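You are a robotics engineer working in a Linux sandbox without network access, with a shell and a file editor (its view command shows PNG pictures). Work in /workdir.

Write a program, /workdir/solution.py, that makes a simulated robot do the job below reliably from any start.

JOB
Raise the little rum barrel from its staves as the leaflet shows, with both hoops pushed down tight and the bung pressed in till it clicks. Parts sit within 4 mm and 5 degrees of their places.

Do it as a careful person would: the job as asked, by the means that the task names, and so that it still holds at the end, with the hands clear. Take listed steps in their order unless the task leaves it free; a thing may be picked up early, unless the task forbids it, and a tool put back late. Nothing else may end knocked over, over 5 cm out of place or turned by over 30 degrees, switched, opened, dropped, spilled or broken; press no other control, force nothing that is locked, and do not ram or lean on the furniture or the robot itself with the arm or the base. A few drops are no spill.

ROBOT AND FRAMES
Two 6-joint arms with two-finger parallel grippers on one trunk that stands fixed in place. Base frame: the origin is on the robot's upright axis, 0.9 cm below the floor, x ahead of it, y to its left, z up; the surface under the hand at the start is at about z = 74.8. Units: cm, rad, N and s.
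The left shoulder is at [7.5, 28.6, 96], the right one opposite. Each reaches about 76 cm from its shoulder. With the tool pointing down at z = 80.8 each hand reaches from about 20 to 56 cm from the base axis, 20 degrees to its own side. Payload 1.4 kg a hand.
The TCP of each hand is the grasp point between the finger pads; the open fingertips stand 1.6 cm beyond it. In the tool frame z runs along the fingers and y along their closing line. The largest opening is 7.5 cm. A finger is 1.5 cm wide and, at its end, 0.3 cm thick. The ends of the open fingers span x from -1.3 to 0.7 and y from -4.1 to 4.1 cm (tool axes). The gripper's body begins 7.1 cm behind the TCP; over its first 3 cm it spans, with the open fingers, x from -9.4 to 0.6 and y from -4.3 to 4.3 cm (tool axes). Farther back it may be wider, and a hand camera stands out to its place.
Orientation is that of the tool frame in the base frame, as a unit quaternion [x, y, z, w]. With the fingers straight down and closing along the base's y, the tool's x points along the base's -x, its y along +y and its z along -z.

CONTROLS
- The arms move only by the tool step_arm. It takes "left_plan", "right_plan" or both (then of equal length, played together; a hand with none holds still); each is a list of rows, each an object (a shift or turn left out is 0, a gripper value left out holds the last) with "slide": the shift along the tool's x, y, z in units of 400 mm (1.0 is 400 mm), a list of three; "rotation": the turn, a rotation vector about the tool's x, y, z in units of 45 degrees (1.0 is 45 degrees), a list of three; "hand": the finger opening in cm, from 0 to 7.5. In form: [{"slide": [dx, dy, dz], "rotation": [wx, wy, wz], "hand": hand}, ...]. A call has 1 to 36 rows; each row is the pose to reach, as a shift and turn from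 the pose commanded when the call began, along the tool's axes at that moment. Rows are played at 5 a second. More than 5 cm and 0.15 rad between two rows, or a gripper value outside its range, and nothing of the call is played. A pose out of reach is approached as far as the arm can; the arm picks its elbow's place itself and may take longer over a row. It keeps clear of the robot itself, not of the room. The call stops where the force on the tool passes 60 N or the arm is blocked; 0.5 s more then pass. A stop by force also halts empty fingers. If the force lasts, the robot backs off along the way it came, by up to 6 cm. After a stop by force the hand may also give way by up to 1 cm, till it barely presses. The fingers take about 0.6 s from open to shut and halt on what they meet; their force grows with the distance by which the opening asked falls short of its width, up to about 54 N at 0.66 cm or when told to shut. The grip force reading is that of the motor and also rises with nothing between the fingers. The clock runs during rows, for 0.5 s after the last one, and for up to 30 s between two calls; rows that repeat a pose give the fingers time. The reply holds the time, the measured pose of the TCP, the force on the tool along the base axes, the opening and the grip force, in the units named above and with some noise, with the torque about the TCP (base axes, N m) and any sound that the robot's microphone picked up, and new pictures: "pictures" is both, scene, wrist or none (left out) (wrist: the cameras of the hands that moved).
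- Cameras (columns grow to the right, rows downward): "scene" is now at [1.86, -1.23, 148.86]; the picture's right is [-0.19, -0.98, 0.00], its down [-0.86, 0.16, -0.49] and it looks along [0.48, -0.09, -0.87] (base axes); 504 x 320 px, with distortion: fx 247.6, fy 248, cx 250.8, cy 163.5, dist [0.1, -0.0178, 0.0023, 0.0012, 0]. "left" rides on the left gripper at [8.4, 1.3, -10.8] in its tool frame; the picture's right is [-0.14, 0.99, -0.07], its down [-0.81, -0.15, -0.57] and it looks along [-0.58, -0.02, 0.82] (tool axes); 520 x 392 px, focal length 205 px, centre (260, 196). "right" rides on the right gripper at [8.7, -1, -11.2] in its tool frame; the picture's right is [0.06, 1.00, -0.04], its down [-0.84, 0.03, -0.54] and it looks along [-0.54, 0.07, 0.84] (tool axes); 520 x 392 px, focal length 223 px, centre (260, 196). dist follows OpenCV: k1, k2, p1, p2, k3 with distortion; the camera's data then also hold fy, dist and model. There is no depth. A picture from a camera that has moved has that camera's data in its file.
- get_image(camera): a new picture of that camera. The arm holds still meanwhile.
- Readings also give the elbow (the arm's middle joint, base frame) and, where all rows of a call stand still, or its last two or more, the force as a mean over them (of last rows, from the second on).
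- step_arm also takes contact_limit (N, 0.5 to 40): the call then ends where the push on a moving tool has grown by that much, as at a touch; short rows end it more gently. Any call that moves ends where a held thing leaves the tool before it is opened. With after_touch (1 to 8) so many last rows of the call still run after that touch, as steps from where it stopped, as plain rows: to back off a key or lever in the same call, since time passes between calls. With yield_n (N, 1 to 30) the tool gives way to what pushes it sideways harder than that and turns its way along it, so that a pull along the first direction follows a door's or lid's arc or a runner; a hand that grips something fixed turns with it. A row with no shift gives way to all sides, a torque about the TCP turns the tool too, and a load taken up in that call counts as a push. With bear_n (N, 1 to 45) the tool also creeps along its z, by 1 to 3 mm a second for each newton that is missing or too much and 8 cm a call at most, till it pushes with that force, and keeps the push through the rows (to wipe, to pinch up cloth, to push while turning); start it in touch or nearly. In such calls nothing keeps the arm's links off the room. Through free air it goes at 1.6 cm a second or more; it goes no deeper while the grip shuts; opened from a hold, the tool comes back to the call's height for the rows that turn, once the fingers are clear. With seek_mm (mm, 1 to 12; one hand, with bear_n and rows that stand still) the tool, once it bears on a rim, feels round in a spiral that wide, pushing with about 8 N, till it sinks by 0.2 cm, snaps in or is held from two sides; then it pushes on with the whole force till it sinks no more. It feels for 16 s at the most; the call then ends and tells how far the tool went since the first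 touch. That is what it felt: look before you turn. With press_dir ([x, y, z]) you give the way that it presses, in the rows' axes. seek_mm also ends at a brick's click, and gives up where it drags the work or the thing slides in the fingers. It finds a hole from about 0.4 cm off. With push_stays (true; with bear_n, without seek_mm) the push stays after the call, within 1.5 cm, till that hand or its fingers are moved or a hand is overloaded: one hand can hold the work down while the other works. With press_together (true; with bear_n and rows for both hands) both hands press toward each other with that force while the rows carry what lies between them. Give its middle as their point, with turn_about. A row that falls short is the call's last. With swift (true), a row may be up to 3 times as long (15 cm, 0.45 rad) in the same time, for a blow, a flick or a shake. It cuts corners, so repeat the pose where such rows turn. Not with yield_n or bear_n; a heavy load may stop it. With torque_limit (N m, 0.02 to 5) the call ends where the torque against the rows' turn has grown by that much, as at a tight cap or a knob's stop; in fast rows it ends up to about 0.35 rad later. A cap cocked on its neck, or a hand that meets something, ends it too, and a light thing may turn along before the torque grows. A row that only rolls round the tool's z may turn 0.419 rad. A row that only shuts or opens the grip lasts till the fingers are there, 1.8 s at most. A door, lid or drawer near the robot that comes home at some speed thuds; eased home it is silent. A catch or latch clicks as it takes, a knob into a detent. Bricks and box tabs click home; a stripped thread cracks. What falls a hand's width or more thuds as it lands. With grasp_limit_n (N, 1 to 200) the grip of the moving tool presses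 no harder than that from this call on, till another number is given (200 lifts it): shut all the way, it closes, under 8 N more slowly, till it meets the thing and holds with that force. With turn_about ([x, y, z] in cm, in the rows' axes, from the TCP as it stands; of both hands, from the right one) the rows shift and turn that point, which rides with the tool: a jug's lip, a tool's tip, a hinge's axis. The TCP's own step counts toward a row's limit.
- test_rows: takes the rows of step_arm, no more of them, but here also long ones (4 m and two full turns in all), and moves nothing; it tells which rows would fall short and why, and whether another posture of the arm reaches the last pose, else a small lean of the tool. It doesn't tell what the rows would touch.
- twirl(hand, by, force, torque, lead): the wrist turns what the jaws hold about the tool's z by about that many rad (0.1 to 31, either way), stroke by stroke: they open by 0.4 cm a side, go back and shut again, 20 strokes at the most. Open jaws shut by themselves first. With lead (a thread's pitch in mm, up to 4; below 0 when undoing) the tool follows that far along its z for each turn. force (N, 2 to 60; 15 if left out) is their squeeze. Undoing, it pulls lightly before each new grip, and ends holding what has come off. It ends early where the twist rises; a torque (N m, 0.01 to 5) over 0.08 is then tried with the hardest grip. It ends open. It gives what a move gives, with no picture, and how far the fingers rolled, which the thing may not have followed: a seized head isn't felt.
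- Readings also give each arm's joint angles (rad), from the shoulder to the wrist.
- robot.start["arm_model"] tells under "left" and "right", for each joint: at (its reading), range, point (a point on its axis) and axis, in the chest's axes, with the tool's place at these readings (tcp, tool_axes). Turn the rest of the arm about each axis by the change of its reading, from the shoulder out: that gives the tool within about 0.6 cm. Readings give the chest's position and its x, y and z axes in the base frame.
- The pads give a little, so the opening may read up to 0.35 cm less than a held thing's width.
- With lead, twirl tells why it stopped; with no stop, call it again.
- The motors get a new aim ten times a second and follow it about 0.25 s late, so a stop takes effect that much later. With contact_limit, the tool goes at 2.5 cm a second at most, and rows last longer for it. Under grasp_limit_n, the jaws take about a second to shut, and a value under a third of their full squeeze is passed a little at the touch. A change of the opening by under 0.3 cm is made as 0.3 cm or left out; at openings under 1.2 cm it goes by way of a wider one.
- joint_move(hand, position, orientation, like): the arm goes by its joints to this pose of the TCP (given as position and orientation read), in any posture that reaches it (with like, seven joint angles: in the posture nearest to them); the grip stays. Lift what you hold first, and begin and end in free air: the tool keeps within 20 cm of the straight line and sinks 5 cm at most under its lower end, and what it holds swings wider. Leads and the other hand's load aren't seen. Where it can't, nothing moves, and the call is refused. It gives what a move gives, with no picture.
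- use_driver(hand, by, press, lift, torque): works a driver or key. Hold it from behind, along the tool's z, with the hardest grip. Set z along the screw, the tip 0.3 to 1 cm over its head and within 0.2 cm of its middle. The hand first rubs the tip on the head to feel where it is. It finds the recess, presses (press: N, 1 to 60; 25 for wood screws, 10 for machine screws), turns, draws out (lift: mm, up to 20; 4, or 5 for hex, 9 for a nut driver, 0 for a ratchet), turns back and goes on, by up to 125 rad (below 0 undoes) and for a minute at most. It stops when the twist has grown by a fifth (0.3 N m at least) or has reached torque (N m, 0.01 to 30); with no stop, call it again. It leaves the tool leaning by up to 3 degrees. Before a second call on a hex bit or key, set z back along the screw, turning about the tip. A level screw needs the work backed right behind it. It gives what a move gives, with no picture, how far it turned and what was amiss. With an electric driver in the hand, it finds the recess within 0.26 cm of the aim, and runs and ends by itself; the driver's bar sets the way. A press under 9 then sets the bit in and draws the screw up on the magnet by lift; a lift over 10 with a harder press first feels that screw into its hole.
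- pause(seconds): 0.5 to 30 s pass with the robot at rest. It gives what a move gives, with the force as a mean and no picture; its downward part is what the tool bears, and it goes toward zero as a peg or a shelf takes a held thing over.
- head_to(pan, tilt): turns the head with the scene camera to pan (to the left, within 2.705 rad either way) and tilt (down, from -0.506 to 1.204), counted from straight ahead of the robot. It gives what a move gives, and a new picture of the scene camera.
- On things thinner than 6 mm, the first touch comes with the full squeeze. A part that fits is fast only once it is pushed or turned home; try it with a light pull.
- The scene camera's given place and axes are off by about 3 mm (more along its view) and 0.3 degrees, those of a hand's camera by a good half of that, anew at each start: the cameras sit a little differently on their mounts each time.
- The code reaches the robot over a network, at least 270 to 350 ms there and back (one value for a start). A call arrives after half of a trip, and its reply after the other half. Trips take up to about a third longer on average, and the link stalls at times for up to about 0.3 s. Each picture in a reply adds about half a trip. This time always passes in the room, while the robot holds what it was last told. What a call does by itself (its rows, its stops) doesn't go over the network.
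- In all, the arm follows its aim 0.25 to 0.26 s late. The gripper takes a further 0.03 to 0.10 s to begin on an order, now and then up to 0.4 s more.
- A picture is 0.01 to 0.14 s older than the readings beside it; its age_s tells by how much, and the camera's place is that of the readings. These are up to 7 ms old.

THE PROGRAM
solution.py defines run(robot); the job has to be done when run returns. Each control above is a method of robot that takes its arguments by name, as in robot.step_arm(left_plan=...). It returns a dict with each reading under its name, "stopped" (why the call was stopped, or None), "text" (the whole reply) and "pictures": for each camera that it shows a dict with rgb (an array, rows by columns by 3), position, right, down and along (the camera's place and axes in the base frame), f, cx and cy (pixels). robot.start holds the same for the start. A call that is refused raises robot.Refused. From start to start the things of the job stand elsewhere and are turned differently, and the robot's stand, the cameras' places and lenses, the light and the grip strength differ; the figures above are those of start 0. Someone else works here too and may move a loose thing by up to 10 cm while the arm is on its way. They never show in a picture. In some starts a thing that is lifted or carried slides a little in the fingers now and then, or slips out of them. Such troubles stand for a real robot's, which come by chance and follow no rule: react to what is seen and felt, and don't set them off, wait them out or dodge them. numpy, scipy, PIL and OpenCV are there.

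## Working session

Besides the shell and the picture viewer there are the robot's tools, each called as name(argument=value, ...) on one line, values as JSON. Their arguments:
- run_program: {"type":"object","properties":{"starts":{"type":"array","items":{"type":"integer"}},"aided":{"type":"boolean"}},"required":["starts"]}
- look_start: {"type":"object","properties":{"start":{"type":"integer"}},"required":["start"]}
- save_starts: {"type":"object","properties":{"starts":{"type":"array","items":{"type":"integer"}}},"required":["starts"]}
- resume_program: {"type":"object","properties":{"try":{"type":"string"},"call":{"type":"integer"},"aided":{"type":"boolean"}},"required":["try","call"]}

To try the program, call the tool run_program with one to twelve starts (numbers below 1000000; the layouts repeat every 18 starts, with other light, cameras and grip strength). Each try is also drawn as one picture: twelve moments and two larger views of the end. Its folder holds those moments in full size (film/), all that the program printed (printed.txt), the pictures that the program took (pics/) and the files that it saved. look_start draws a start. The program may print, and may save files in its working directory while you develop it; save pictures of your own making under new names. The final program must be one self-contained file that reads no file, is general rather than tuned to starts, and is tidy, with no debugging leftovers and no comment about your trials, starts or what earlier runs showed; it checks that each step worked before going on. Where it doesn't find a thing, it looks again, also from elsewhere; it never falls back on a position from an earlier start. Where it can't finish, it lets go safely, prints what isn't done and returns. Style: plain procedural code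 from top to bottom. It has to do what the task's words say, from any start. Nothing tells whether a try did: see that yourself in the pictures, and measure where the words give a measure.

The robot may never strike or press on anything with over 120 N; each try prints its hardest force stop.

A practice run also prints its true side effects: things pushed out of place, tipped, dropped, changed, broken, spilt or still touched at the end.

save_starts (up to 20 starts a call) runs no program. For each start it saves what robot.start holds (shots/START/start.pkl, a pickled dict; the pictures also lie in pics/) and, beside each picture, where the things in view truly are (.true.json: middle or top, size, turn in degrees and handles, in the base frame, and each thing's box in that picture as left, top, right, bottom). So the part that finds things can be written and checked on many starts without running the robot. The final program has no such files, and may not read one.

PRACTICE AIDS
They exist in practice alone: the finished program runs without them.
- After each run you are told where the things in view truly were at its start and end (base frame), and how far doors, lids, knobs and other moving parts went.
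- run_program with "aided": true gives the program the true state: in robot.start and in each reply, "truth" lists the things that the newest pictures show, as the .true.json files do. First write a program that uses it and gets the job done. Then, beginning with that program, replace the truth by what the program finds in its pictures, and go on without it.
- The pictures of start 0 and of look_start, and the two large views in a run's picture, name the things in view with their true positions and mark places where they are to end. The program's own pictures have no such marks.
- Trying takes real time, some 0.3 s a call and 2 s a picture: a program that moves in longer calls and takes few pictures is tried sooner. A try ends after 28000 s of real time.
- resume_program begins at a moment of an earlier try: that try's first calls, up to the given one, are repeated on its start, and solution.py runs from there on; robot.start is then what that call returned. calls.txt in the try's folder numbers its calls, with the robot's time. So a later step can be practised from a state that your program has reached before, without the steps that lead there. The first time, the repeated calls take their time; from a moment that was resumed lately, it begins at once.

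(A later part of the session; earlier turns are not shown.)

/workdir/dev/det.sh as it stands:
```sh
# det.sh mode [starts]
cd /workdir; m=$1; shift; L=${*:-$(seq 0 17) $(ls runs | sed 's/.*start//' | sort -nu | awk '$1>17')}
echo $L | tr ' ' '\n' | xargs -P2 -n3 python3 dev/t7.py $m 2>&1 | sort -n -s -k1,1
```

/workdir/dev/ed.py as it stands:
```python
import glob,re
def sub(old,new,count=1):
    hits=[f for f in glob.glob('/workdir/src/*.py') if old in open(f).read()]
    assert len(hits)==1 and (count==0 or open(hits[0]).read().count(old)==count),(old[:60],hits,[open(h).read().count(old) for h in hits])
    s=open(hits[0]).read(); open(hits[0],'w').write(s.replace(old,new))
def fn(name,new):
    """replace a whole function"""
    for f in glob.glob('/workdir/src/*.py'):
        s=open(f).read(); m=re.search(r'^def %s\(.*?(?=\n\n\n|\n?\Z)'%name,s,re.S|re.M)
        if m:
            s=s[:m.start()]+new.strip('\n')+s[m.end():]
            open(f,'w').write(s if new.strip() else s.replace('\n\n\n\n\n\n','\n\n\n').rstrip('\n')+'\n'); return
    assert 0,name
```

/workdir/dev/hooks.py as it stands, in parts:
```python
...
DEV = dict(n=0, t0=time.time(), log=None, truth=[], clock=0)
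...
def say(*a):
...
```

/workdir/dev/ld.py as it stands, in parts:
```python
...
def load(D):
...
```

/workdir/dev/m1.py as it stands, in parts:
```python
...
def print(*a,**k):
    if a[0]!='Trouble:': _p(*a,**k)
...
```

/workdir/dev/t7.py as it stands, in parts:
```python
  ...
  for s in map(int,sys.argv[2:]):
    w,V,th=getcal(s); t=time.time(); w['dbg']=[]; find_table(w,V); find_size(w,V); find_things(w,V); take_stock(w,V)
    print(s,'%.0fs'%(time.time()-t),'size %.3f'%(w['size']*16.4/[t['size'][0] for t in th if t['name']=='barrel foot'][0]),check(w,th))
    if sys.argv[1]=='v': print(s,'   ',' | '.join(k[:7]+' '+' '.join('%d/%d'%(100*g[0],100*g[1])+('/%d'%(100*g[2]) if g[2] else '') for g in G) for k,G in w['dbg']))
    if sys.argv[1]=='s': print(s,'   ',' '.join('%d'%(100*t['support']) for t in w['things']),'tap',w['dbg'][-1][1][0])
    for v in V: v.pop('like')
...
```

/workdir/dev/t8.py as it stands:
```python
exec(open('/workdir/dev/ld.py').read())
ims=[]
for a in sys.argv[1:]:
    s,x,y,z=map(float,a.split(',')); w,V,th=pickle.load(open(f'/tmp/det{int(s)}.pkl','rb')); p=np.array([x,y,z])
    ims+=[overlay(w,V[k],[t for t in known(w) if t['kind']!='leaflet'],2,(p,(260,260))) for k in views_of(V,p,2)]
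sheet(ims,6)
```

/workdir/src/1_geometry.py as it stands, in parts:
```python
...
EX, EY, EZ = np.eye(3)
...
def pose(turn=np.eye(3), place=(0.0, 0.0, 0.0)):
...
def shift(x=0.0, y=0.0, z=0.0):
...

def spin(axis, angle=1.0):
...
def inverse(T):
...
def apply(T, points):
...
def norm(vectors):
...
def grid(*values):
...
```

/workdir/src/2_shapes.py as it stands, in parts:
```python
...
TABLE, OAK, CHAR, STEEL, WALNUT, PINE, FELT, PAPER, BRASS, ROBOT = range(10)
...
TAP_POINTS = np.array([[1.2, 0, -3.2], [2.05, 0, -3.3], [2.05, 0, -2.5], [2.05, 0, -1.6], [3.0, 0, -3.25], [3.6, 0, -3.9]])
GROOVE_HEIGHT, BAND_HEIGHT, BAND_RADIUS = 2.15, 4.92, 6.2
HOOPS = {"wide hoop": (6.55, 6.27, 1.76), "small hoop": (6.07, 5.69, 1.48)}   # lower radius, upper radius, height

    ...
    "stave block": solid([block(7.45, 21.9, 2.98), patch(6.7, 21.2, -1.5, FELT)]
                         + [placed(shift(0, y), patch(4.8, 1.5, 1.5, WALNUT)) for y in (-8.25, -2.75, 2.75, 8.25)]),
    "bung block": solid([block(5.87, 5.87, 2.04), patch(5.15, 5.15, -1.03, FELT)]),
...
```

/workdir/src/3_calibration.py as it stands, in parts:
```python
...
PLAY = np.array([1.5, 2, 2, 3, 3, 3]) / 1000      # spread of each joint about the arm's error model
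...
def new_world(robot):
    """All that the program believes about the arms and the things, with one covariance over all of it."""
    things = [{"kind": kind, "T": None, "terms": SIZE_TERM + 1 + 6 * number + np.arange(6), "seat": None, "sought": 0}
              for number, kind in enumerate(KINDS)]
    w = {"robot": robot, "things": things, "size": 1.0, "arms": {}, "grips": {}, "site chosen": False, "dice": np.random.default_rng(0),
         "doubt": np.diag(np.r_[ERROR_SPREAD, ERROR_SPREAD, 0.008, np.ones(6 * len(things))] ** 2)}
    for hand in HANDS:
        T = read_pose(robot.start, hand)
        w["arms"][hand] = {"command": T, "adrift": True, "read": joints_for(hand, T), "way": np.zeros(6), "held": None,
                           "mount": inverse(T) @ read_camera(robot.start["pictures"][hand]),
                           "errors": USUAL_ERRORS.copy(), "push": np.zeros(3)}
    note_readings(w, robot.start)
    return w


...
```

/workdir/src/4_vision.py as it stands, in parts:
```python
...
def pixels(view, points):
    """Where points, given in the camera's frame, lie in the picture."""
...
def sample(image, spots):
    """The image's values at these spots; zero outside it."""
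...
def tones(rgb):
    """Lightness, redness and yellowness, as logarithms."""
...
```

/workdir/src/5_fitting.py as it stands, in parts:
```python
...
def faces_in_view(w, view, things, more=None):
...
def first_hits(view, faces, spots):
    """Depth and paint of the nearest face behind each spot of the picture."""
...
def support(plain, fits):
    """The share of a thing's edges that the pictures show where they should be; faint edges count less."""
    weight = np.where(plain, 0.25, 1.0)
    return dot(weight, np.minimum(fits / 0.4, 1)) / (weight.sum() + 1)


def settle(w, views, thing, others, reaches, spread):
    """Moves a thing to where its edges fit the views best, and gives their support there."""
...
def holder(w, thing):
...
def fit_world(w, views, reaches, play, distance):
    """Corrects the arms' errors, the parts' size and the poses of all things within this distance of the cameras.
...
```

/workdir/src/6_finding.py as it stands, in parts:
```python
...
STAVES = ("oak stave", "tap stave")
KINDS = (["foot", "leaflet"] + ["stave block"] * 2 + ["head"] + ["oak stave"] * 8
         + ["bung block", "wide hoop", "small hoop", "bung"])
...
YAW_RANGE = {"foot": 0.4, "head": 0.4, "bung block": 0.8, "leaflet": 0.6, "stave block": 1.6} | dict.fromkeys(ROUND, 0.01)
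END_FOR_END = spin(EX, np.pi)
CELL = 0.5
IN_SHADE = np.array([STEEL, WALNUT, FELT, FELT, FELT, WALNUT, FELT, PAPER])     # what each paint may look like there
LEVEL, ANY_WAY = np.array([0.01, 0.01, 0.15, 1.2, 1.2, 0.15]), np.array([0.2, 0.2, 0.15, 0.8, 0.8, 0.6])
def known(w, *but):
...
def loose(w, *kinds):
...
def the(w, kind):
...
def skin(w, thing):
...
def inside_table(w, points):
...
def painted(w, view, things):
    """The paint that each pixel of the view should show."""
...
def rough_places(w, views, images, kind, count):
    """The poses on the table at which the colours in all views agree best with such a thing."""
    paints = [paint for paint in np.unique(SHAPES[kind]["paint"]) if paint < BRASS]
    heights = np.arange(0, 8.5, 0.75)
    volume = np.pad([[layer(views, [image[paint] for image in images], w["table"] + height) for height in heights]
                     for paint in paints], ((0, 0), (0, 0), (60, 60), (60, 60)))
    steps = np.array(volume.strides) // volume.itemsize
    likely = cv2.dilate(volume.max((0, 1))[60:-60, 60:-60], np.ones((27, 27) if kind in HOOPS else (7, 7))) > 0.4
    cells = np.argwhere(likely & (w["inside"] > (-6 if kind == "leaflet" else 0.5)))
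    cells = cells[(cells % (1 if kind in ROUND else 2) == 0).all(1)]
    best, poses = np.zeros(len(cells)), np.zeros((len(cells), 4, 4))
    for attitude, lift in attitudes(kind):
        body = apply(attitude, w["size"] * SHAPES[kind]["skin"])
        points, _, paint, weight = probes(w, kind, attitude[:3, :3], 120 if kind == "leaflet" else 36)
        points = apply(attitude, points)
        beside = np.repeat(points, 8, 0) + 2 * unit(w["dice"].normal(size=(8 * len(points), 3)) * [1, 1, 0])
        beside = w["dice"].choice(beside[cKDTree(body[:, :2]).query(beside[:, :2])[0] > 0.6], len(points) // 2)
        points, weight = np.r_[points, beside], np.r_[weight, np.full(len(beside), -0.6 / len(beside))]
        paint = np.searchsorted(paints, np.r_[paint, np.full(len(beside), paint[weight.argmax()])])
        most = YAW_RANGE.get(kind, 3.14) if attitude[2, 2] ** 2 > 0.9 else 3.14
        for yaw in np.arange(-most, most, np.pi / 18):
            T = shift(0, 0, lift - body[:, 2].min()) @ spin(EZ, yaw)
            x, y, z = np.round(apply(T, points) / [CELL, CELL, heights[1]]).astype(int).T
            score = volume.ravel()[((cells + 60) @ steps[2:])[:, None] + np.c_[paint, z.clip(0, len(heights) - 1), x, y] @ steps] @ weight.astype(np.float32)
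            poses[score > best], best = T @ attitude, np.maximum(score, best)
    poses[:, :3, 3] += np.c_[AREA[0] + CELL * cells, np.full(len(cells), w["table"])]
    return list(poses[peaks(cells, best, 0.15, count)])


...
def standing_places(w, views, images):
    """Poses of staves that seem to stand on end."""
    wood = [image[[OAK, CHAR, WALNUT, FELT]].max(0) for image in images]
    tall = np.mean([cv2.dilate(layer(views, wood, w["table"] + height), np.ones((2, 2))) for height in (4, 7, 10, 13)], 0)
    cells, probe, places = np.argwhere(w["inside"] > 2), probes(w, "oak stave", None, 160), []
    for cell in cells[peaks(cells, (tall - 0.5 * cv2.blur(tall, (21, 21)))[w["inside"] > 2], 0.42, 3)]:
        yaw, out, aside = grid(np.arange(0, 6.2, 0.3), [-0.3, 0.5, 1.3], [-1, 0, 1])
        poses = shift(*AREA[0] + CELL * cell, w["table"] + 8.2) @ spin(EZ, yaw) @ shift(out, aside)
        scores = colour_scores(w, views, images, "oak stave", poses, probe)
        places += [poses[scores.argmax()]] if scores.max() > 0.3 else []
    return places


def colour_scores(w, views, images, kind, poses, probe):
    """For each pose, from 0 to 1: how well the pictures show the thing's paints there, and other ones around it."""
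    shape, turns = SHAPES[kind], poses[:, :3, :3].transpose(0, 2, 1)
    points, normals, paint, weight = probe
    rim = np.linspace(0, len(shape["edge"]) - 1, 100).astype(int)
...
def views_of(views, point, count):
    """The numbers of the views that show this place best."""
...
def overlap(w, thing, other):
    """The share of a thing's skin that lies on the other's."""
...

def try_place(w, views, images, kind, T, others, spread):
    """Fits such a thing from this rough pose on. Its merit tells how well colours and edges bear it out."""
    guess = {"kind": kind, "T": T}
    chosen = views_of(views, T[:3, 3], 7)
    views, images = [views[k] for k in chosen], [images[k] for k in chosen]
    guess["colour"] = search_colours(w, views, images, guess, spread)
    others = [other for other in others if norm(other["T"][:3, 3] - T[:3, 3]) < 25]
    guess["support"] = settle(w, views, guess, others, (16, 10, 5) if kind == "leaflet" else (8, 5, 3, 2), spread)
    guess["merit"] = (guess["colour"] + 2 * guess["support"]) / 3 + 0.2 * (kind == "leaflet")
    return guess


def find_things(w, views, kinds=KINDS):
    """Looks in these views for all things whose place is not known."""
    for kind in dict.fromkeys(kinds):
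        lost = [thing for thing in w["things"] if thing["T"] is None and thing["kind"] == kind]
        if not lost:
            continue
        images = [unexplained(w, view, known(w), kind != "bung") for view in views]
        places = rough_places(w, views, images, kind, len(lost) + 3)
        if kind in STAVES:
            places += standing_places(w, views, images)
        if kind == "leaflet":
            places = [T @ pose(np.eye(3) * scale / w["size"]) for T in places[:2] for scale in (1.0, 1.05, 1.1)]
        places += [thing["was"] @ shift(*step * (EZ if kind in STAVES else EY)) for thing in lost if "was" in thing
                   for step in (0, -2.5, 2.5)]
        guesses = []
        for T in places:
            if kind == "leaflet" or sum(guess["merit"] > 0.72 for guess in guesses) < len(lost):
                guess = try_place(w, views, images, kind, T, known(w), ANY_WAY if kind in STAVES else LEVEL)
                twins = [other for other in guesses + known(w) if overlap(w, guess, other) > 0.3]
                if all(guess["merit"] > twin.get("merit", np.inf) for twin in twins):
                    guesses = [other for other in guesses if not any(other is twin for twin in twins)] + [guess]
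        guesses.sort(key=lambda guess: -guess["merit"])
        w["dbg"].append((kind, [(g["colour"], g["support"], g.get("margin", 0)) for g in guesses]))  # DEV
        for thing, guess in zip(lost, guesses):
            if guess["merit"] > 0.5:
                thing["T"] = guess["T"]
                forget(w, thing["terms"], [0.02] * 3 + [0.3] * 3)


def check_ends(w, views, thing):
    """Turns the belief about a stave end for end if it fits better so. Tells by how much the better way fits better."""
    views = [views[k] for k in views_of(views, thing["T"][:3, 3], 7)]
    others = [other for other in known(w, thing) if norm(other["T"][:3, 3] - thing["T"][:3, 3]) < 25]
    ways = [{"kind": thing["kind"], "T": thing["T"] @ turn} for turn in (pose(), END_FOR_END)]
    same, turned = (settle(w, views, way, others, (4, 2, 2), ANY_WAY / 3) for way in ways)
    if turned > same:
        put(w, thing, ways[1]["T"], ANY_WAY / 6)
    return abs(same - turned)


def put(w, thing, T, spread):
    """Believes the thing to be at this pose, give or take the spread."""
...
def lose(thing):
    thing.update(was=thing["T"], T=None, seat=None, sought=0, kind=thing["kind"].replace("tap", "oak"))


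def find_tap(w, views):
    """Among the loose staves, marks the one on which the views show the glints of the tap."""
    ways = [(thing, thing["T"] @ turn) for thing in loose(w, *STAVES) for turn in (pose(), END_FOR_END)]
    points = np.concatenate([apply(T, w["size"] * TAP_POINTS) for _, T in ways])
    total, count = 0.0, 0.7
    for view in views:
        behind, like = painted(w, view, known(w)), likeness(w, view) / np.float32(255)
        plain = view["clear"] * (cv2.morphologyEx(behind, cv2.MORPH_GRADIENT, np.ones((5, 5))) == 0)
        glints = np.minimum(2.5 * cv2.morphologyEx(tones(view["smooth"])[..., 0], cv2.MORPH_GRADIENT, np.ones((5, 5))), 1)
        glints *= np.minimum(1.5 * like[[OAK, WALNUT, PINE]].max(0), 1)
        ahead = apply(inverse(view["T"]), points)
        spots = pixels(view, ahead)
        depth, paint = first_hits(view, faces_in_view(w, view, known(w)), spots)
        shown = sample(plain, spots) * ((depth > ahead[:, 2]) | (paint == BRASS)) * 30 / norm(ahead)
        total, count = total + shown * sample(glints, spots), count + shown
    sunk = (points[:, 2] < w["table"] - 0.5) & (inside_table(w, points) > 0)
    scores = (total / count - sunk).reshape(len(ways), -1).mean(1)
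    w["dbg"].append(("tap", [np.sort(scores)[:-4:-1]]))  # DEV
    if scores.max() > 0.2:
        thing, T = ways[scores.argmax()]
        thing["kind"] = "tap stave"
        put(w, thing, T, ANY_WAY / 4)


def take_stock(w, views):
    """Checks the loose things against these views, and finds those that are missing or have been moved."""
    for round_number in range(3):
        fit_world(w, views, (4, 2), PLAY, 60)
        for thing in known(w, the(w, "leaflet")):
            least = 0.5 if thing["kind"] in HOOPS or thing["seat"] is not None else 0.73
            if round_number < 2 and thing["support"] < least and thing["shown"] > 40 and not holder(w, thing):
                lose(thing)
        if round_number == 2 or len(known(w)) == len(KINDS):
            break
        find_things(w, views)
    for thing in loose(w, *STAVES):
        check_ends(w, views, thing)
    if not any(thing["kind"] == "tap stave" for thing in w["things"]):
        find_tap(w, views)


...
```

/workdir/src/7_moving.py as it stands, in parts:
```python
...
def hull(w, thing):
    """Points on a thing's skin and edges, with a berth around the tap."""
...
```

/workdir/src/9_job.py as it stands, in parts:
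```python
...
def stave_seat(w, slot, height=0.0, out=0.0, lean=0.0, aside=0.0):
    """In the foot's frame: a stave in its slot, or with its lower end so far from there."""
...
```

View /workdir/pics/m.png

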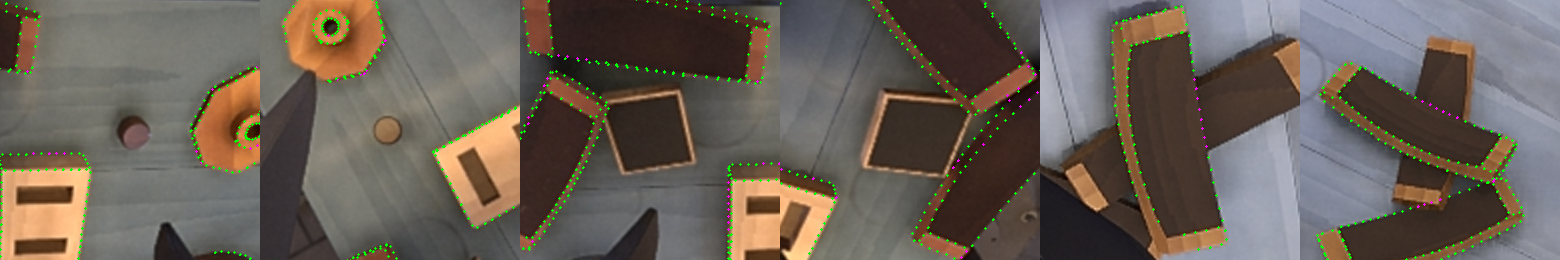

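```bash
cd /workdir && cat > /tmp/q.py <<'EOF'
exec(open('/workdir/dev/ld.py').read())
for f in sorted(glob.glob('/tmp/det*.pkl')):
    w,V,th=pickle.load(open(f,'rb')); s=f[8:-4]
    for t in known(w):
        if t['kind'] in STAVES and abs(t['T'][2,2])>.7:
            b=min([b for b in known(w) if b['kind']=='stave block'],key=lambda b:norm(b['T'][:2,3]-t['T'][:2,3])); R=inverse(b['T'])@t['T']
            print(s,t['kind'][0],R[:3,3]/w['size'],R[:3,0],'%.2f'%R[2,2],end=' | ')
        elif t['kind']!='leaflet':
            h=hull(w,t)[:,2].min()-w['table']
            if abs(h)>.6: print('\n  high',s,t['kind'],'%.1f'%h,t['T'][:2,3],t['shown'],'%.1f'%min(cKDTree(skin(w,o)).query(skin(w,t))[0].min() for o in known(w,t)))
EOF
python3 /tmp/q.py
```

```text
  high 0 oak stave 3.4 [51.31  5.46] 706 0.1
0 o [-0.02  4.07  7.02] [ 0.02  1.   -0.03] 1.00 | 
  high 1 oak stave 3.3 [ 46.37 -20.19] 771 0.0
11 t [-0.03  9.58  7.07] [ 0.    1.   -0.03] 1.00 | 
  high 13 tap stave -1.2 [57.2  13.88] 588 0.9
13 o [-0.06 -1.49  6.97] [ 0.    1.   -0.03] 1.00 | 
  high 14 oak stave 1.2 [ 63.22 -29.41] 692 0.2
14 t [3.94 0.04 6.24] [-1.   -0.08  0.01] 1.00 | 
  high 16 oak stave 0.7 [ 58.37 -14.17] 622 0.1
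16 o [-0.   -1.46  7.04] [ 0.02  1.   -0.03] 1.00 | 16 o [-0.06  0.1   6.98] [-0.    1.   -0.03] 1.00 | 17 o [-0.01 -6.96  6.99] [-0.    1.   -0.04] 1.00 | 17 o [0.05 4.07 7.03] [ 0.    1.   -0.03] 1.00 | 18 o [-0.06  4.05  7.01] [ 0.02  1.   -0.03] 1.00 | 
  high 18 oak stave 3.4 [53.73  6.37] 712 0.0

  high 20 oak stave 1.9 [38.15  0.71] 884 0.1
21 o [-0.02  9.61  7.05] [-0.    1.   -0.03] 1.00 | 
  high 23 oak stave 1.2 [64.14 24.82] 711 1.5
3 t [0.02 9.57 7.04] [-0.    1.   -0.03] 1.00 | 
  high 31 tap stave -1.2 [57.02 13.92] 694 1.0
31 o [-0.04 -1.46  6.96] [ 0.    1.   -0.03] 1.00 | 32 t [3.97 0.07 6.31] [-1.   -0.09  0.01] 1.00 | 34 o [0.03 1.46 6.98] [ 0.   -1.   -0.03] 1.00 | 
  high 34 oak stave 0.6 [ 58.71 -15.2 ] 556 0.1
34 o [-0.02  1.48  7.04] [-0.03 -1.   -0.03] 1.00 | 6 o [ 0.04 -6.93  6.95] [ 0.    1.   -0.03] 1.00 | 
  high 9 tap stave -1.1 [23.55 33.76] 552 1.3
```

```bash
cd /workdir && cat > /tmp/e.py <<'EOF'
exec(open('/workdir/dev/ed.py').read())
fn('check_ends','''
def end_signs(w, views, thing):
    """By how much a stave fits the views better as it is believed to be than end for end."""
    views = [views[k] for k in views_of(views, thing["T"][:3, 3], 7)]
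    others = [other for other in known(w, thing) if norm(other["T"][:3, 3] - thing["T"][:3, 3]) < 25]
    same, turned = (settle(w, views, {"kind": "oak stave", "T": thing["T"] @ turn}, others, (4, 2, 2), ANY_WAY / 3) for turn in BOTH_WAYS)
    return same - turned
''')
fn('find_tap','''
def tap_signs(w, views, things):
    """For each of these staves, both ways round: how often the views show brass where its tap would be, less how often none."""
    points = np.concatenate([apply(thing["T"] @ turn, w["size"] * TAP_POINTS) for thing in things for turn in BOTH_WAYS])
    plain = [thing | {"kind": thing["kind"].replace("tap", "oak")} for thing in known(w)]
    signs = -10.0 * (points[:, 2] < w["table"] - 0.6) * (inside_table(w, points) > 0)
    for view in views:
        ahead, eye = apply(inverse(view["T"]), points), view["T"][:3, 3]
        spots = pixels(view, ahead)
        depth, _ = first_hits(view, faces_in_view(w, view, plain), spots)
        behind = eye + (points - eye) * (w["table"] - eye[2]) / np.minimum(points[:, 2:] - eye[2], -0.01)
        bare = (sample(cv2.dilate(painted(w, view, plain), np.ones((7, 7))), spots) == TABLE) & (inside_table(w, behind) > 2)
        warmth = sample(cv2.dilate((tones(view["smooth"]) - w["arms"][view["hand"]]["table tone"]) @ np.float32([0, 0.4, 1]), np.ones((3, 3))), spots)
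        signs += sample(view["clear"], spots) * (depth > ahead[:, 2]) * (ahead[:, 2] > 2) * np.clip(5 * (warmth - 0.3), -1, bare)
    return signs.reshape(len(things), 2, -1).mean(2)


def study_staves(w, views, things):
    """Adds what the views tell about which way round these staves are and which has the tap. Tells whether a belief changed."""
    changed = False
    for thing, signs in zip(things, tap_signs(w, views, things) if things else ()):
        thing["tap"] = thing["tap"] + signs
        thing["ends"] += end_signs(w, views, thing) + 0.1 * signs.clip(0, 2) @ [1, -1]
        if thing["ends"] < 0:
            put(w, thing, thing["T"] @ END_FOR_END, ANY_WAY / 4)
            thing["ends"], thing["tap"], changed = -thing["ends"], thing["tap"][::-1], True
    staves = [thing for thing in known(w) if thing["kind"] in STAVES]
    for thing in staves:
        kind = STAVES[bool(thing is max(staves, key=lambda one: one["tap"][0]) and thing["tap"][0] > -1)]
        thing["kind"], changed = kind, changed or kind != thing["kind"]
    say("  study", *["%s %d %.1f/%.1f" % (t["kind"][0], 100 * t["ends"], *t["tap"]) for t in things]) if DEV.get("live") else 0  # DEV
    return changed
''')
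sub('END_FOR_END = spin(EX, np.pi)\n','END_FOR_END = spin(EX, np.pi)\nBOTH_WAYS = (pose(), END_FOR_END)\n')
sub('"seat": None, "sought": 0}','"seat": None, "sought": 0, "ends": 0, "tap": np.zeros(2)}')
sub('seat=None, sought=0, kind','seat=None, sought=0, ends=0, tap=np.zeros(2), kind')
fn('take_stock','''
def take_stock(w, views):
    """Checks the things against these views, and finds those that are missing or have been moved."""
    for keenness in range(4):
        fit_world(w, views, (4, 2), PLAY, 60)
        for thing in known(w, the(w, "leaflet")):
            least = 0.35 if thing["seat"] is not None else 0.5 if thing["kind"] in HOOPS else 0.73
            if keenness < 2 and thing["support"] < least and thing["shown"] > 40 and not holder(w, thing):
                lose(thing)
        if keenness == 3 or len(known(w)) == len(KINDS):
            break
        find_things(w, views, KINDS, keenness)
    study_staves(w, views, loose(w, *STAVES))
''')
sub('def find_things(w, views, kinds=KINDS):\n    """Looks in these views for all things whose place is not known."""','def find_things(w, views, kinds, keenness=0):\n    """Looks in these views for such things whose place is not known; the keener, the more places it tries."""')
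sub('''        places = rough_places(w, views, images, kind, len(lost) + 3)
        if kind in STAVES:
            places += standing_places(w, views, images)
''','''        for image in images if keenness else ():
            image[OAK:-1] = np.maximum(image[OAK:-1], (255 - image[TABLE]) // 4 * (1 + keenness) * image[-1])
        places = rough_places(w, views, images, kind, len(lost) + 3 + 5 * keenness)
        if kind in STAVES:
            places = standing_places(w, views, images) + places
''')
sub('''        guesses.sort(key=lambda guess: -guess["merit"])
''','''        for guess in guesses:
            guess["merit"] -= 0.3 * floating(w, guess, known(w) + [other for other in guesses if other is not guess and other["merit"] > 0.5])
        guesses.sort(key=lambda guess: -guess["merit"])
''')
sub('''            if guess["merit"] > 0.5:
                thing["T"]''','''            if guess["merit"] > 0.6 - 0.05 * keenness:
                thing["T"]''')
sub('''def try_place(w''','''def floating(w, thing, others):
    """Whether a thing would lie neither on the table nor on or near any of the others."""
    own = skin(w, thing)[::5]
    return own[:, 2].min() > w["table"] + 1.5 and all(cdist(own, skin(w, other)[::3]).min() > 1 for other in others)


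def try_place(w''')
sub('''        places += [poses[scores.argmax()]] if scores.max() > 0.3 else []
    return places
''','''        places += [poses[scores.argmax()]] if scores.max() > 0.3 else []
    slot, yaw = grid(BLOCK_SLOTS, [-np.pi / 2, np.pi / 2])
    slots = {"stave block": shift(0, w["size"] * slot) @ spin(EZ, yaw) @ shift(*w["size"] * np.array([1.31, 0, 7])) @ spin(EY, 0.03),
             "foot": stave_seat(w, np.arange(8), lean=0.02)}
    for poses in [thing["T"] @ slots[thing["kind"]] for thing in known(w) if thing["kind"] in slots and thing["T"][2, 2] > 0.9]:
        places += list(poses[colour_scores(w, views, images, "oak stave", poses, probe) > 0.3])
    return places
''')
sub('for y in (-8.25, -2.75, 2.75, 8.25)]','for y in BLOCK_SLOTS]')
sub('GROOVE_HEIGHT, BAND_HEIGHT, BAND_RADIUS = 2.15, 4.92, 6.2\n','GROOVE_HEIGHT, BAND_HEIGHT = 2.15, 4.92\nBLOCK_SLOTS = (-8.25, -2.75, 2.75, 8.25)\n')
sub('''    find_things(w, views)
    take_stock''','''    find_things(w, views, KINDS)
    take_stock''')
sub('/ (weight.sum() + 1)','/ (weight.sum() + 2)')
EOF
python3 /tmp/e.py; sed -i "s/find_things(w,V);/find_things(w,V,KINDS);/; s/'tap',w\['dbg'\]\[-1\]\[1\]\[0\])/'tap',np.sort([t['tap'][0] for t in loose(w,*STAVES)])[:-4:-1].round(1),'ends',np.sort([int(100*t['ends']) for t in loose(w,*STAVES)])[:3])/" dev/t7.py; sh dev/det.sh s | sed 's/size //' | awk '{k=$1; $1=""; if(k==p) print l $0; else {l=k $0; p=k}}'
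```

```text
 14s 0.992 []
 87 0 93 92 91 89 91 91 86 85 84 90 82 95 78 80 92 tap [ 3.3 -0.2 -0.3] ends [3 3 6]
1 12s 0.990 [] 87 0 94 93 95 94 93 92 91 88 87 83 82 95 80 80 90 tap [ 3.6 0. -8.3] ends [5 6 6]
2 18s 0.991 [] 85 0 98 83 87 95 92 90 91 82 86 86 84 86 75 77 92 tap [ 1. -8.3 -8.5] ends [1 2 6]
3 13s 0.995 [] 88 0 89 91 96 95 93 95 91 86 87 91 75 95 76 78 90 tap [ 0. -8.3 -8.7] ends [3 4 4]
4 11s 0.994 [] 85 0 87 86 94 94 94 97 85 85 91 83 78 96 65 82 94 tap [ 2.5 -8.5 -10. ] ends [3 4 4]
5 17s 0.987 [] 84 0 93 91 95 88 92 89 85 82 83 79 82 96 66 81 92 tap [ 3.4 -8.3 -8.3] ends [2 2 3]
6 13s 0.992 [] 85 0 96 89 92 95 89 91 85 83 88 83 83 88 83 75 86 tap [ 0.2 -0.6 -8.5] ends [1 4 5]
7 16s 0.996 [] 91 0 95 97 96 98 87 88 90 85 86 80 97 95 76 80 92 tap [ 0.2 -3.7 -10.3] ends [0 4 4]
8 11s 0.990 [] 86 0 95 83 95 96 89 92 88 94 83 88 80 94 81 79 92 tap [ 5. -8.3 -8.3] ends [4 4 4]
9 16s 0.998 [] 90 0 97 81 96 96 95 90 89 85 85 87 84 92 75 86 92 tap [ 0.2 -10. -10. ] ends [2 4 5]
10 19s 0.994 [] 84 0 95 94 96 93 94 88 85 80 85 84 81 91 80 77 91 tap [ 0.2 -0.4 -6.8] ends [1 2 2]
11 24s 0.993 ['oak stave@[48.9, -30.5, 76.0] t79 d1.5'] 88 0 93 84 94 97 91 93 91 85 87 73 54 95 81 77 93 tap [ 0.3 0. -4.5] ends [1 2 3]
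12 15s 0.996 [] 82 0 89 86 92 94 89 89 83 82 88 78 78 80 80 58 91 tap [ 0.2 -7.3 -8.8] ends [1 3 4]
13 21s 1.000 [] 81 0 92 88 93 92 85 84 87 90 79 75 72 81 76 59 92 tap [ 1.8 -0.2 -8.3] ends [3 3 4]
14 14s 0.995 [] 90 0 90 91 93 97 93 90 90 94 87 92 92 97 80 81 93 tap [ 0. -5.6 -8.5] ends [3 6 6]
15 14s 0.992 [] 89 0 92 94 95 95 93 94 88 90 95 91 77 92 72 77 87 tap [ 3. -0.5 -8.3] ends [0 4 5]
16 19s 0.993 [] 83 0 93 86 94 83 94 82 90 80 85 90 77 84 76 65 90 tap [ 2.3 0. -0.1] ends [2 3 3]
17 17s 0.997 ['tap stave@[33.7, 23.1, 76.8] t90 d1.9', 'oak stave@[43.7, -21.4, 83.1] t2 d1.9'] 89 0 96 90 94 94 90 90 86 80 88 83 70 97 83 81 93 tap [-0. -0.1 -0.5] ends [0 4 4]
18 14s 0.989 [] 84 0 94 87 89 92 85 88 84 85 82 79 79 95 62 73 91 tap [ 3.3 -0. -0.2] ends [1 1 3]
20 16s 0.990 [] 88 0 84 99 95 91 94 88 82 82 83 87 93 88 83 81 93 tap [ 0. -8.3 -8.3] ends [2 3 4]
21 13s 0.995 [] 88 0 94 87 95 92 88 86 88 85 90 88 88 94 80 77 88 tap [ 0. -0.2 -10. ] ends [2 2 3]
22 13s 0.996 [] 84 0 84 81 95 98 95 92 92 89 87 84 84 94 69 80 93 tap [ 0.3 -3.6 -10. ] ends [2 4 5]
23 19s 0.991 ['oak stave@[66.0, 24.4, 75.4] t90 d2.2'] 89 0 94 87 96 91 90 83 87 80 74 79 62 95 77 80 91 tap [ 3. 0. -1.7] ends [3 4 5]
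31 18s 0.993 [] 87 0 90 90 91 95 94 89 90 91 85 91 80 89 76 72 93 tap [ 2.4 -0.4 -8.3] ends [3 3 4]
32 15s 0.991 [] 79 0 90 89 93 94 89 95 87 86 95 73 84 95 69 78 90 tap [ 0. -8.5 -10. ] ends [0 4 4]
34 18s 0.993 [] 84 0 98 85 95 89 91 86 83 89 83 84 88 90 70 78 90 tap [ 2.2 0. -0. ] ends [2 3 3]
```

```bash
cd /workdir && cat > /tmp/q.py <<'EOF'
exec(open('/workdir/dev/ld.py').read())
for s in (23,11):
    w,V,th=pickle.load(open(f'/tmp/det{s}.pkl','rb')); t=min(loose(w,*STAVES),key=lambda t:t['support']); print(t['T'][:3,3],t['shown'],hull(w,t)[:,2].min()-w['table'],inside_table(w,t['T'][:3,3]),[o['shown'] for o in loose(w,*STAVES)])
    print(' | '.join(k[:7]+' '+' '.join('%d/%d'%(100*g[0],100*g[1]) for g in G[:9]) for k,G in w['dbg'] if 'oak' in k))
    open('/tmp/args','a' if s==11 else 'w').write(' %d,%f,%f,%f'%(s,*t['T'][:3,3]))
EOF
python3 /tmp/q.py | sed 's/np.int64//g'; python3 dev/t8.py $(cat /tmp/args)
```

```text
[ 18.46 -67.2   79.47] 80 0.47998559083744397 0.796875 [(499), (646), (469), (546), (644), (711), (827), (80)]
oak sta 79/68 80/66 69/69 75/59 40/69 66/28 60/27 64/19 61/20 | oak sta 85/92 84/86 77/84 80/81 72/81 76/75 67/79 44/70 42/43 | oak sta 44/65 58/33 41/34 48/27 59/21 47/23 67/11 67/7 49/13 | oak sta 44/62 63/39 48/26 47/25 45/25 43/24 43/23 35/22 42/18
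[ 33.79 -65.38  78.33] 104 0.18702233708491178 0.625 [(463), (623), (547), (541), (572), (394), (579), (104)]
oak sta 72/96 64/95 69/89 70/83 68/84 45/52 56/45 62/24 64/18 | oak sta 78/97 76/88 61/95 71/90 79/83 61/85 55/73 45/47 51/38 | oak sta 55/74 43/67 44/49 46/37 55/27 51/26 49/23 48/23 48/20 | oak sta 51/74 55/29 46/29 44/28 48/24 47/24 50/21 44/20 37/23 | oak sta 50/63 49/60 47/32 43/26 47/24 40/23 50/18 44/18 40/18
```

View /workdir/pics/m.png

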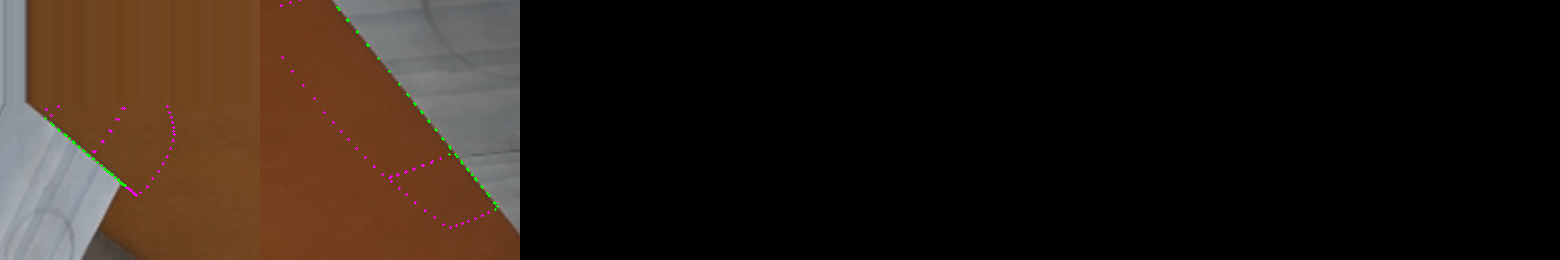

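```bash
cd /workdir && cat > /tmp/e.py <<'EOF'
exec(open('/workdir/dev/ed.py').read())
sub('(-6 if kind == "leaflet" else 0.5)','(-6 if kind == "leaflet" else 2.5)')
fn('floating','''
def floating(w, thing, others):
    """Whether a thing would lie neither well on the table nor on or near any of the others."""
    own = skin(w, thing)[::5]
    return (inside_table(w, thing["T"][:3, 3]) < 2.5 and thing["kind"] != "leaflet"
            or own[:, 2].min() > w["table"] + 1.5 and all(cdist(own, skin(w, other)[::3]).min() > 1 for other in others))
''')
sub('''        bare = (sample(cv2.dilate(painted(w, view, plain), np.ones((7, 7))), spots) == TABLE) & (inside_table(w, behind) > 2)
        warmth = sample(cv2.dilate((tones(view["smooth"]) - w["arms"][view["hand"]]["table tone"]) @ np.float32([0, 0.4, 1]), np.ones((3, 3))), spots)
        signs += sample(view["clear"], spots) * (depth > ahead[:, 2]) * (ahead[:, 2] > 2) * np.clip(5 * (warmth - 0.3), -1, bare)
''','''        paint, tone = painted(w, view, plain), tones(view["smooth"]) - w["arms"][view["hand"]]["table tone"]
        bare, oak = (sample(cv2.erode(np.uint8(paint == one), np.ones((7, 7))), spots) for one in (TABLE, OAK))
        warmth = sample(cv2.dilate(tone @ np.float32([0, 0.4, 1]), np.ones((3, 3))), spots)
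        glints = sample(cv2.morphologyEx(tone[..., 0], cv2.MORPH_GRADIENT, np.ones((5, 5))), spots)
        brass = np.where(oak, np.minimum(2 * glints - 0.5, 0.5), np.clip(5 * (warmth - 0.3), -1, bare * (inside_table(w, behind) > 2)))
        signs += sample(view["clear"], spots) * (depth > ahead[:, 2]) * (ahead[:, 2] > 2) * brass
''')
EOF
python3 /tmp/e.py; cat > /tmp/q.py <<'EOF'
exec(open('/workdir/dev/ld.py').read())
for s,p in ((23,[66,24.4]),(11,[48.9,-30.5])):
    w,V,th=pickle.load(open(f'/tmp/det{s}.pkl','rb')); t=min(loose(w,*STAVES),key=lambda t:t['support']); lose(t); t.pop('was')
    print([(x['centre'],x['yaw'],x['tilt']) for x in th if norm(np.array(x['centre'][:2])-p)<8])
    _t=globals().setdefault('_t0',try_place)
    def try_place(w,views,images,kind,T,others,spread):
        g=_t(w,views,images,kind,T,others,spread)
        if norm(T[:2,3]-p)<6: print(T[:3,3],T[:3,2],T[2,0].round(1),'->',g['T'][:3,3],g['T'][:3,2],'%.2f %.2f'%(g['colour'],g['support']),'%.2f'%max(overlap(w,g,o) for o in known(w)))
        return g
    for k in (0,1): print(k); find_things(w,V,KINDS,k)
EOF
python3 /tmp/q.py
```

```text
[([66.0, 24.4, 75.4], 103.0, 90), ([64.4, 25.1, 76.7], 173.0, 97)]
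0
1
[([48.9, -30.5, 76.0], -142.0, 79), ([48.2, -30.9, 77.3], 150.0, 73)]
0
[ 49.   -31.    77.15] [ 0.63 -0.75 -0.2 ] 1.0 -> [ 48.86 -30.56  76.23] [ 0.63 -0.77 -0.12] 0.49 0.61 0.17
1
[ 49.   -31.    77.15] [ 0.63 -0.75 -0.2 ] 1.0 -> [ 48.86 -30.67  76.43] [ 0.63 -0.76 -0.17] 0.46 0.58 0.21
```

```bash
cd /workdir && cat > /tmp/e.py <<'EOF'
exec(open('/workdir/dev/ed.py').read())
sub('np.ones((27, 27) if kind in HOOPS else (7, 7))','np.ones([27 if kind in HOOPS else 17] * 2)')
EOF
python3 /tmp/e.py; sh dev/det.sh s > /tmp/d.txt; grep size /tmp/d.txt | grep -v '\[\]'; grep tap /tmp/d.txt | awk '{m=100; for(i=7;i<=14;i++) if($i<m) m=$i; split($0,a,"tap"); split(a[2],b,"ends"); printf "%s:%s%s ", $1,m,b[1]}' | tr -s ' '; echo; awk '$1>=166 && $1<=200' runs/037_start23/log.txt | cut -c1-135 | grep -v "look\|SNAP" | head -36
```

```text
11 26s size 0.993 ['FLIP? oak stave@[48.9, -30.5, 76.0] -178 t84/79']
0:82 [ 3.3 -0.2 -0.3] 1:82 [ 3.6 0. -8.3] 2:82 [ 1.6 -8.3 -8.5] 3:75 [ 0.1 -8.3 -8.7] 4:78 [ 2.8 -8.5 -10. ] 5:79 [ 3.4 -8.3 -8.3] 6:83 [ 3.2 -0.6 -8.5] 7:81 [ 2.3 -3.7 -10.3] 8:80 [ 5. -8.3 -8.3] 9:84 [ 1.9 -10. -10. ] 10:80 [ 2.2 -0.6 -6.8] 11:60 [ 0.8 -1.7 -4.6] 12:78 [ 1.7 -7.3 -8.8] 13:75 [ 1.8 -0.2 -8.3] 14:87 [ 0.2 -5.6 -8.5] 15:77 [ 3. -1.6 -8.3] 16:77 [ 2.7 0. -0.1] 17:70 [ 2.2 -0. -0.1] 18:79 [ 3.4 -0.2 -0.7] 20:82 [ 0.2 -8.3 -8.3] 21:85 [ 0.1 -1.3 -10. ] 22:81 [ 1.9 -3.6 -10. ] 23:83 [ 3. -3.5 -8.3] 31:80 [ 2.4 -0.4 -8.3] 32:79 [ 0.2 -10. -10.2] 34:83 [ 2.7 0. -0. ] 
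166      . r [ 32.71 -42.8  106.56] op 0.00 F [2 0 2] e [-1 -4 -3  2 -6  1]
166 stock foot:85 leaf:0 stav:93 stav:82 head:96 oak :90 oak :96 oak :86 oak :88 oak :93 oak :95 oak :75 tap :80 bung:96 wide:80 smal:7
166 placing [0.79  inf]
166 take oak stave [56.05 -6.4  75.21] left costs [ inf  9.3  inf 10.5  8.3  inf 11.9  inf] grip [-3.64 -0.16  8.71] [ 0.4   0.1  -0.91
167      . l [53.73  6.46 81.87] op 7.36 F [-6  1  2] e [-3 -9  5  6  2 -1]
169      . l [54.01  3.58 80.48] op 7.36 F [-4  1  1] e [ 1 -9  7  2  2  4]
170   steer left miss 0.26 [ 0.08 -0.23 -0.08] [-0.16 -0.03 -0.14]
171      . l [54.15  1.9  79.4 ] op 7.36 F [-6  2  3] e [ 0 -8 13 -4  0 -2]
172   steer left miss 0.20 [ 0.07 -0.13 -0.13] [0.12 0.   0.14]
173      . l [54.29  1.86 79.4 ] op 7.36 F [-7  3  2] e [-1  1 -6 13 -3 -1]
174   steer left miss 0.10 [ 0.03 -0.05 -0.08] [-0.04  0.18 -0.32]
175      . l [54.48 -0.44 79.32] op 7.36 F [-8  3  2] e [ 1 -5  9 -1  4  2]
176      . l [54.73 -0.55 79.29] op 1.55 F [-2  0  0] e [  1   5 -10   1   3   1]
177      . l [54.42 -0.43 84.84] op 1.55 F [-2 -1 -2] e [-2  3  9  7  0 -6]
178   inspect 1 0.90 0.90 [-0.    0.    0.    0.1   0.27  0.06]
178 pass left [ 0.31  0.07  1.92  0.61  1.52 -1.02] [-0.38 -0.24 -4.06] [-0.01  1.   -0.1 ]
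179      . l [44.07 20.87 95.93] op 1.55 F [4 0 0] e [ 2  1  2  2 -1  1]
180   inspect 1 0.94 0.94 [-0.    0.   -0.   -0.01 -0.03 -0.01]
181      . r [53.55  0.9  92.88] op 3.50 F [-8 -4  0] e [-187 -181   79  158  156  146]
182      . r [48.81 12.52 88.69] op 3.50 F [-1 -1  1] e [  2  -7   5 -11   9   5]
184   inspect 1 0.89 0.89 [ 0.    0.   -0.01 -0.08  0.05  0.05]
185      . r [48.54 14.28 87.52] op 3.50 F [-8 -5  1] e [ 0  1 -2 -4  2 -5]
187   steer right miss 0.17 [-0.06 -0.16  0.05] [ 0.19 -0.08 -0.57]
188      . r [48.11 16.73 86.14] op 3.50 F [-9 -7  1] e [ 0 -8  8  1  3 -6]
190   steer right miss 0.11 [-0.07  0.02 -0.09] [-0.12  0.19 -0.31]
191      . r [48.19 16.89 86.19] op 1.25 F [-3 -3  0] e [ 1 -5  4 -5  3 -4]
192      . l [44.13 20.94 96.09] op 3.46 F [ 2 -1  1] e [ 1 -4  3 -2  5  3]
193      . l [ 41.71  21.93 100.29] op 3.46 F [ 0  0 -1] e [3 2 1 0 4 2]
195   inspect 1 0.93 0.93 [-0.01  0.02  0.02  0.02  0.09 -0.08]
195 TROUBLE no hand can bring the oak stave to its place 4 ['attempt', 'raise_stave', 'bring', 'fetch']
196      . l [ 32.55  42.78 106.41] op 3.46 F [ 1 -1 -1] e [ 4 -8  6  0  4 -2]
197      . r [ 52.84 -23.79 100.19] op 1.25 F [ 8 -1  1] e [ 482  505 -267 -380 -367 -331]
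198      . r [ 32.6  -42.78 106.15] op 1.25 F [3 0 0] e [ 2 -4 12 -3  0 -2]
199      . l [ 35.47  28.2  101.46] op 0.00 F [3 3 2] e [-1 -4 -3  0  2 -5]
```

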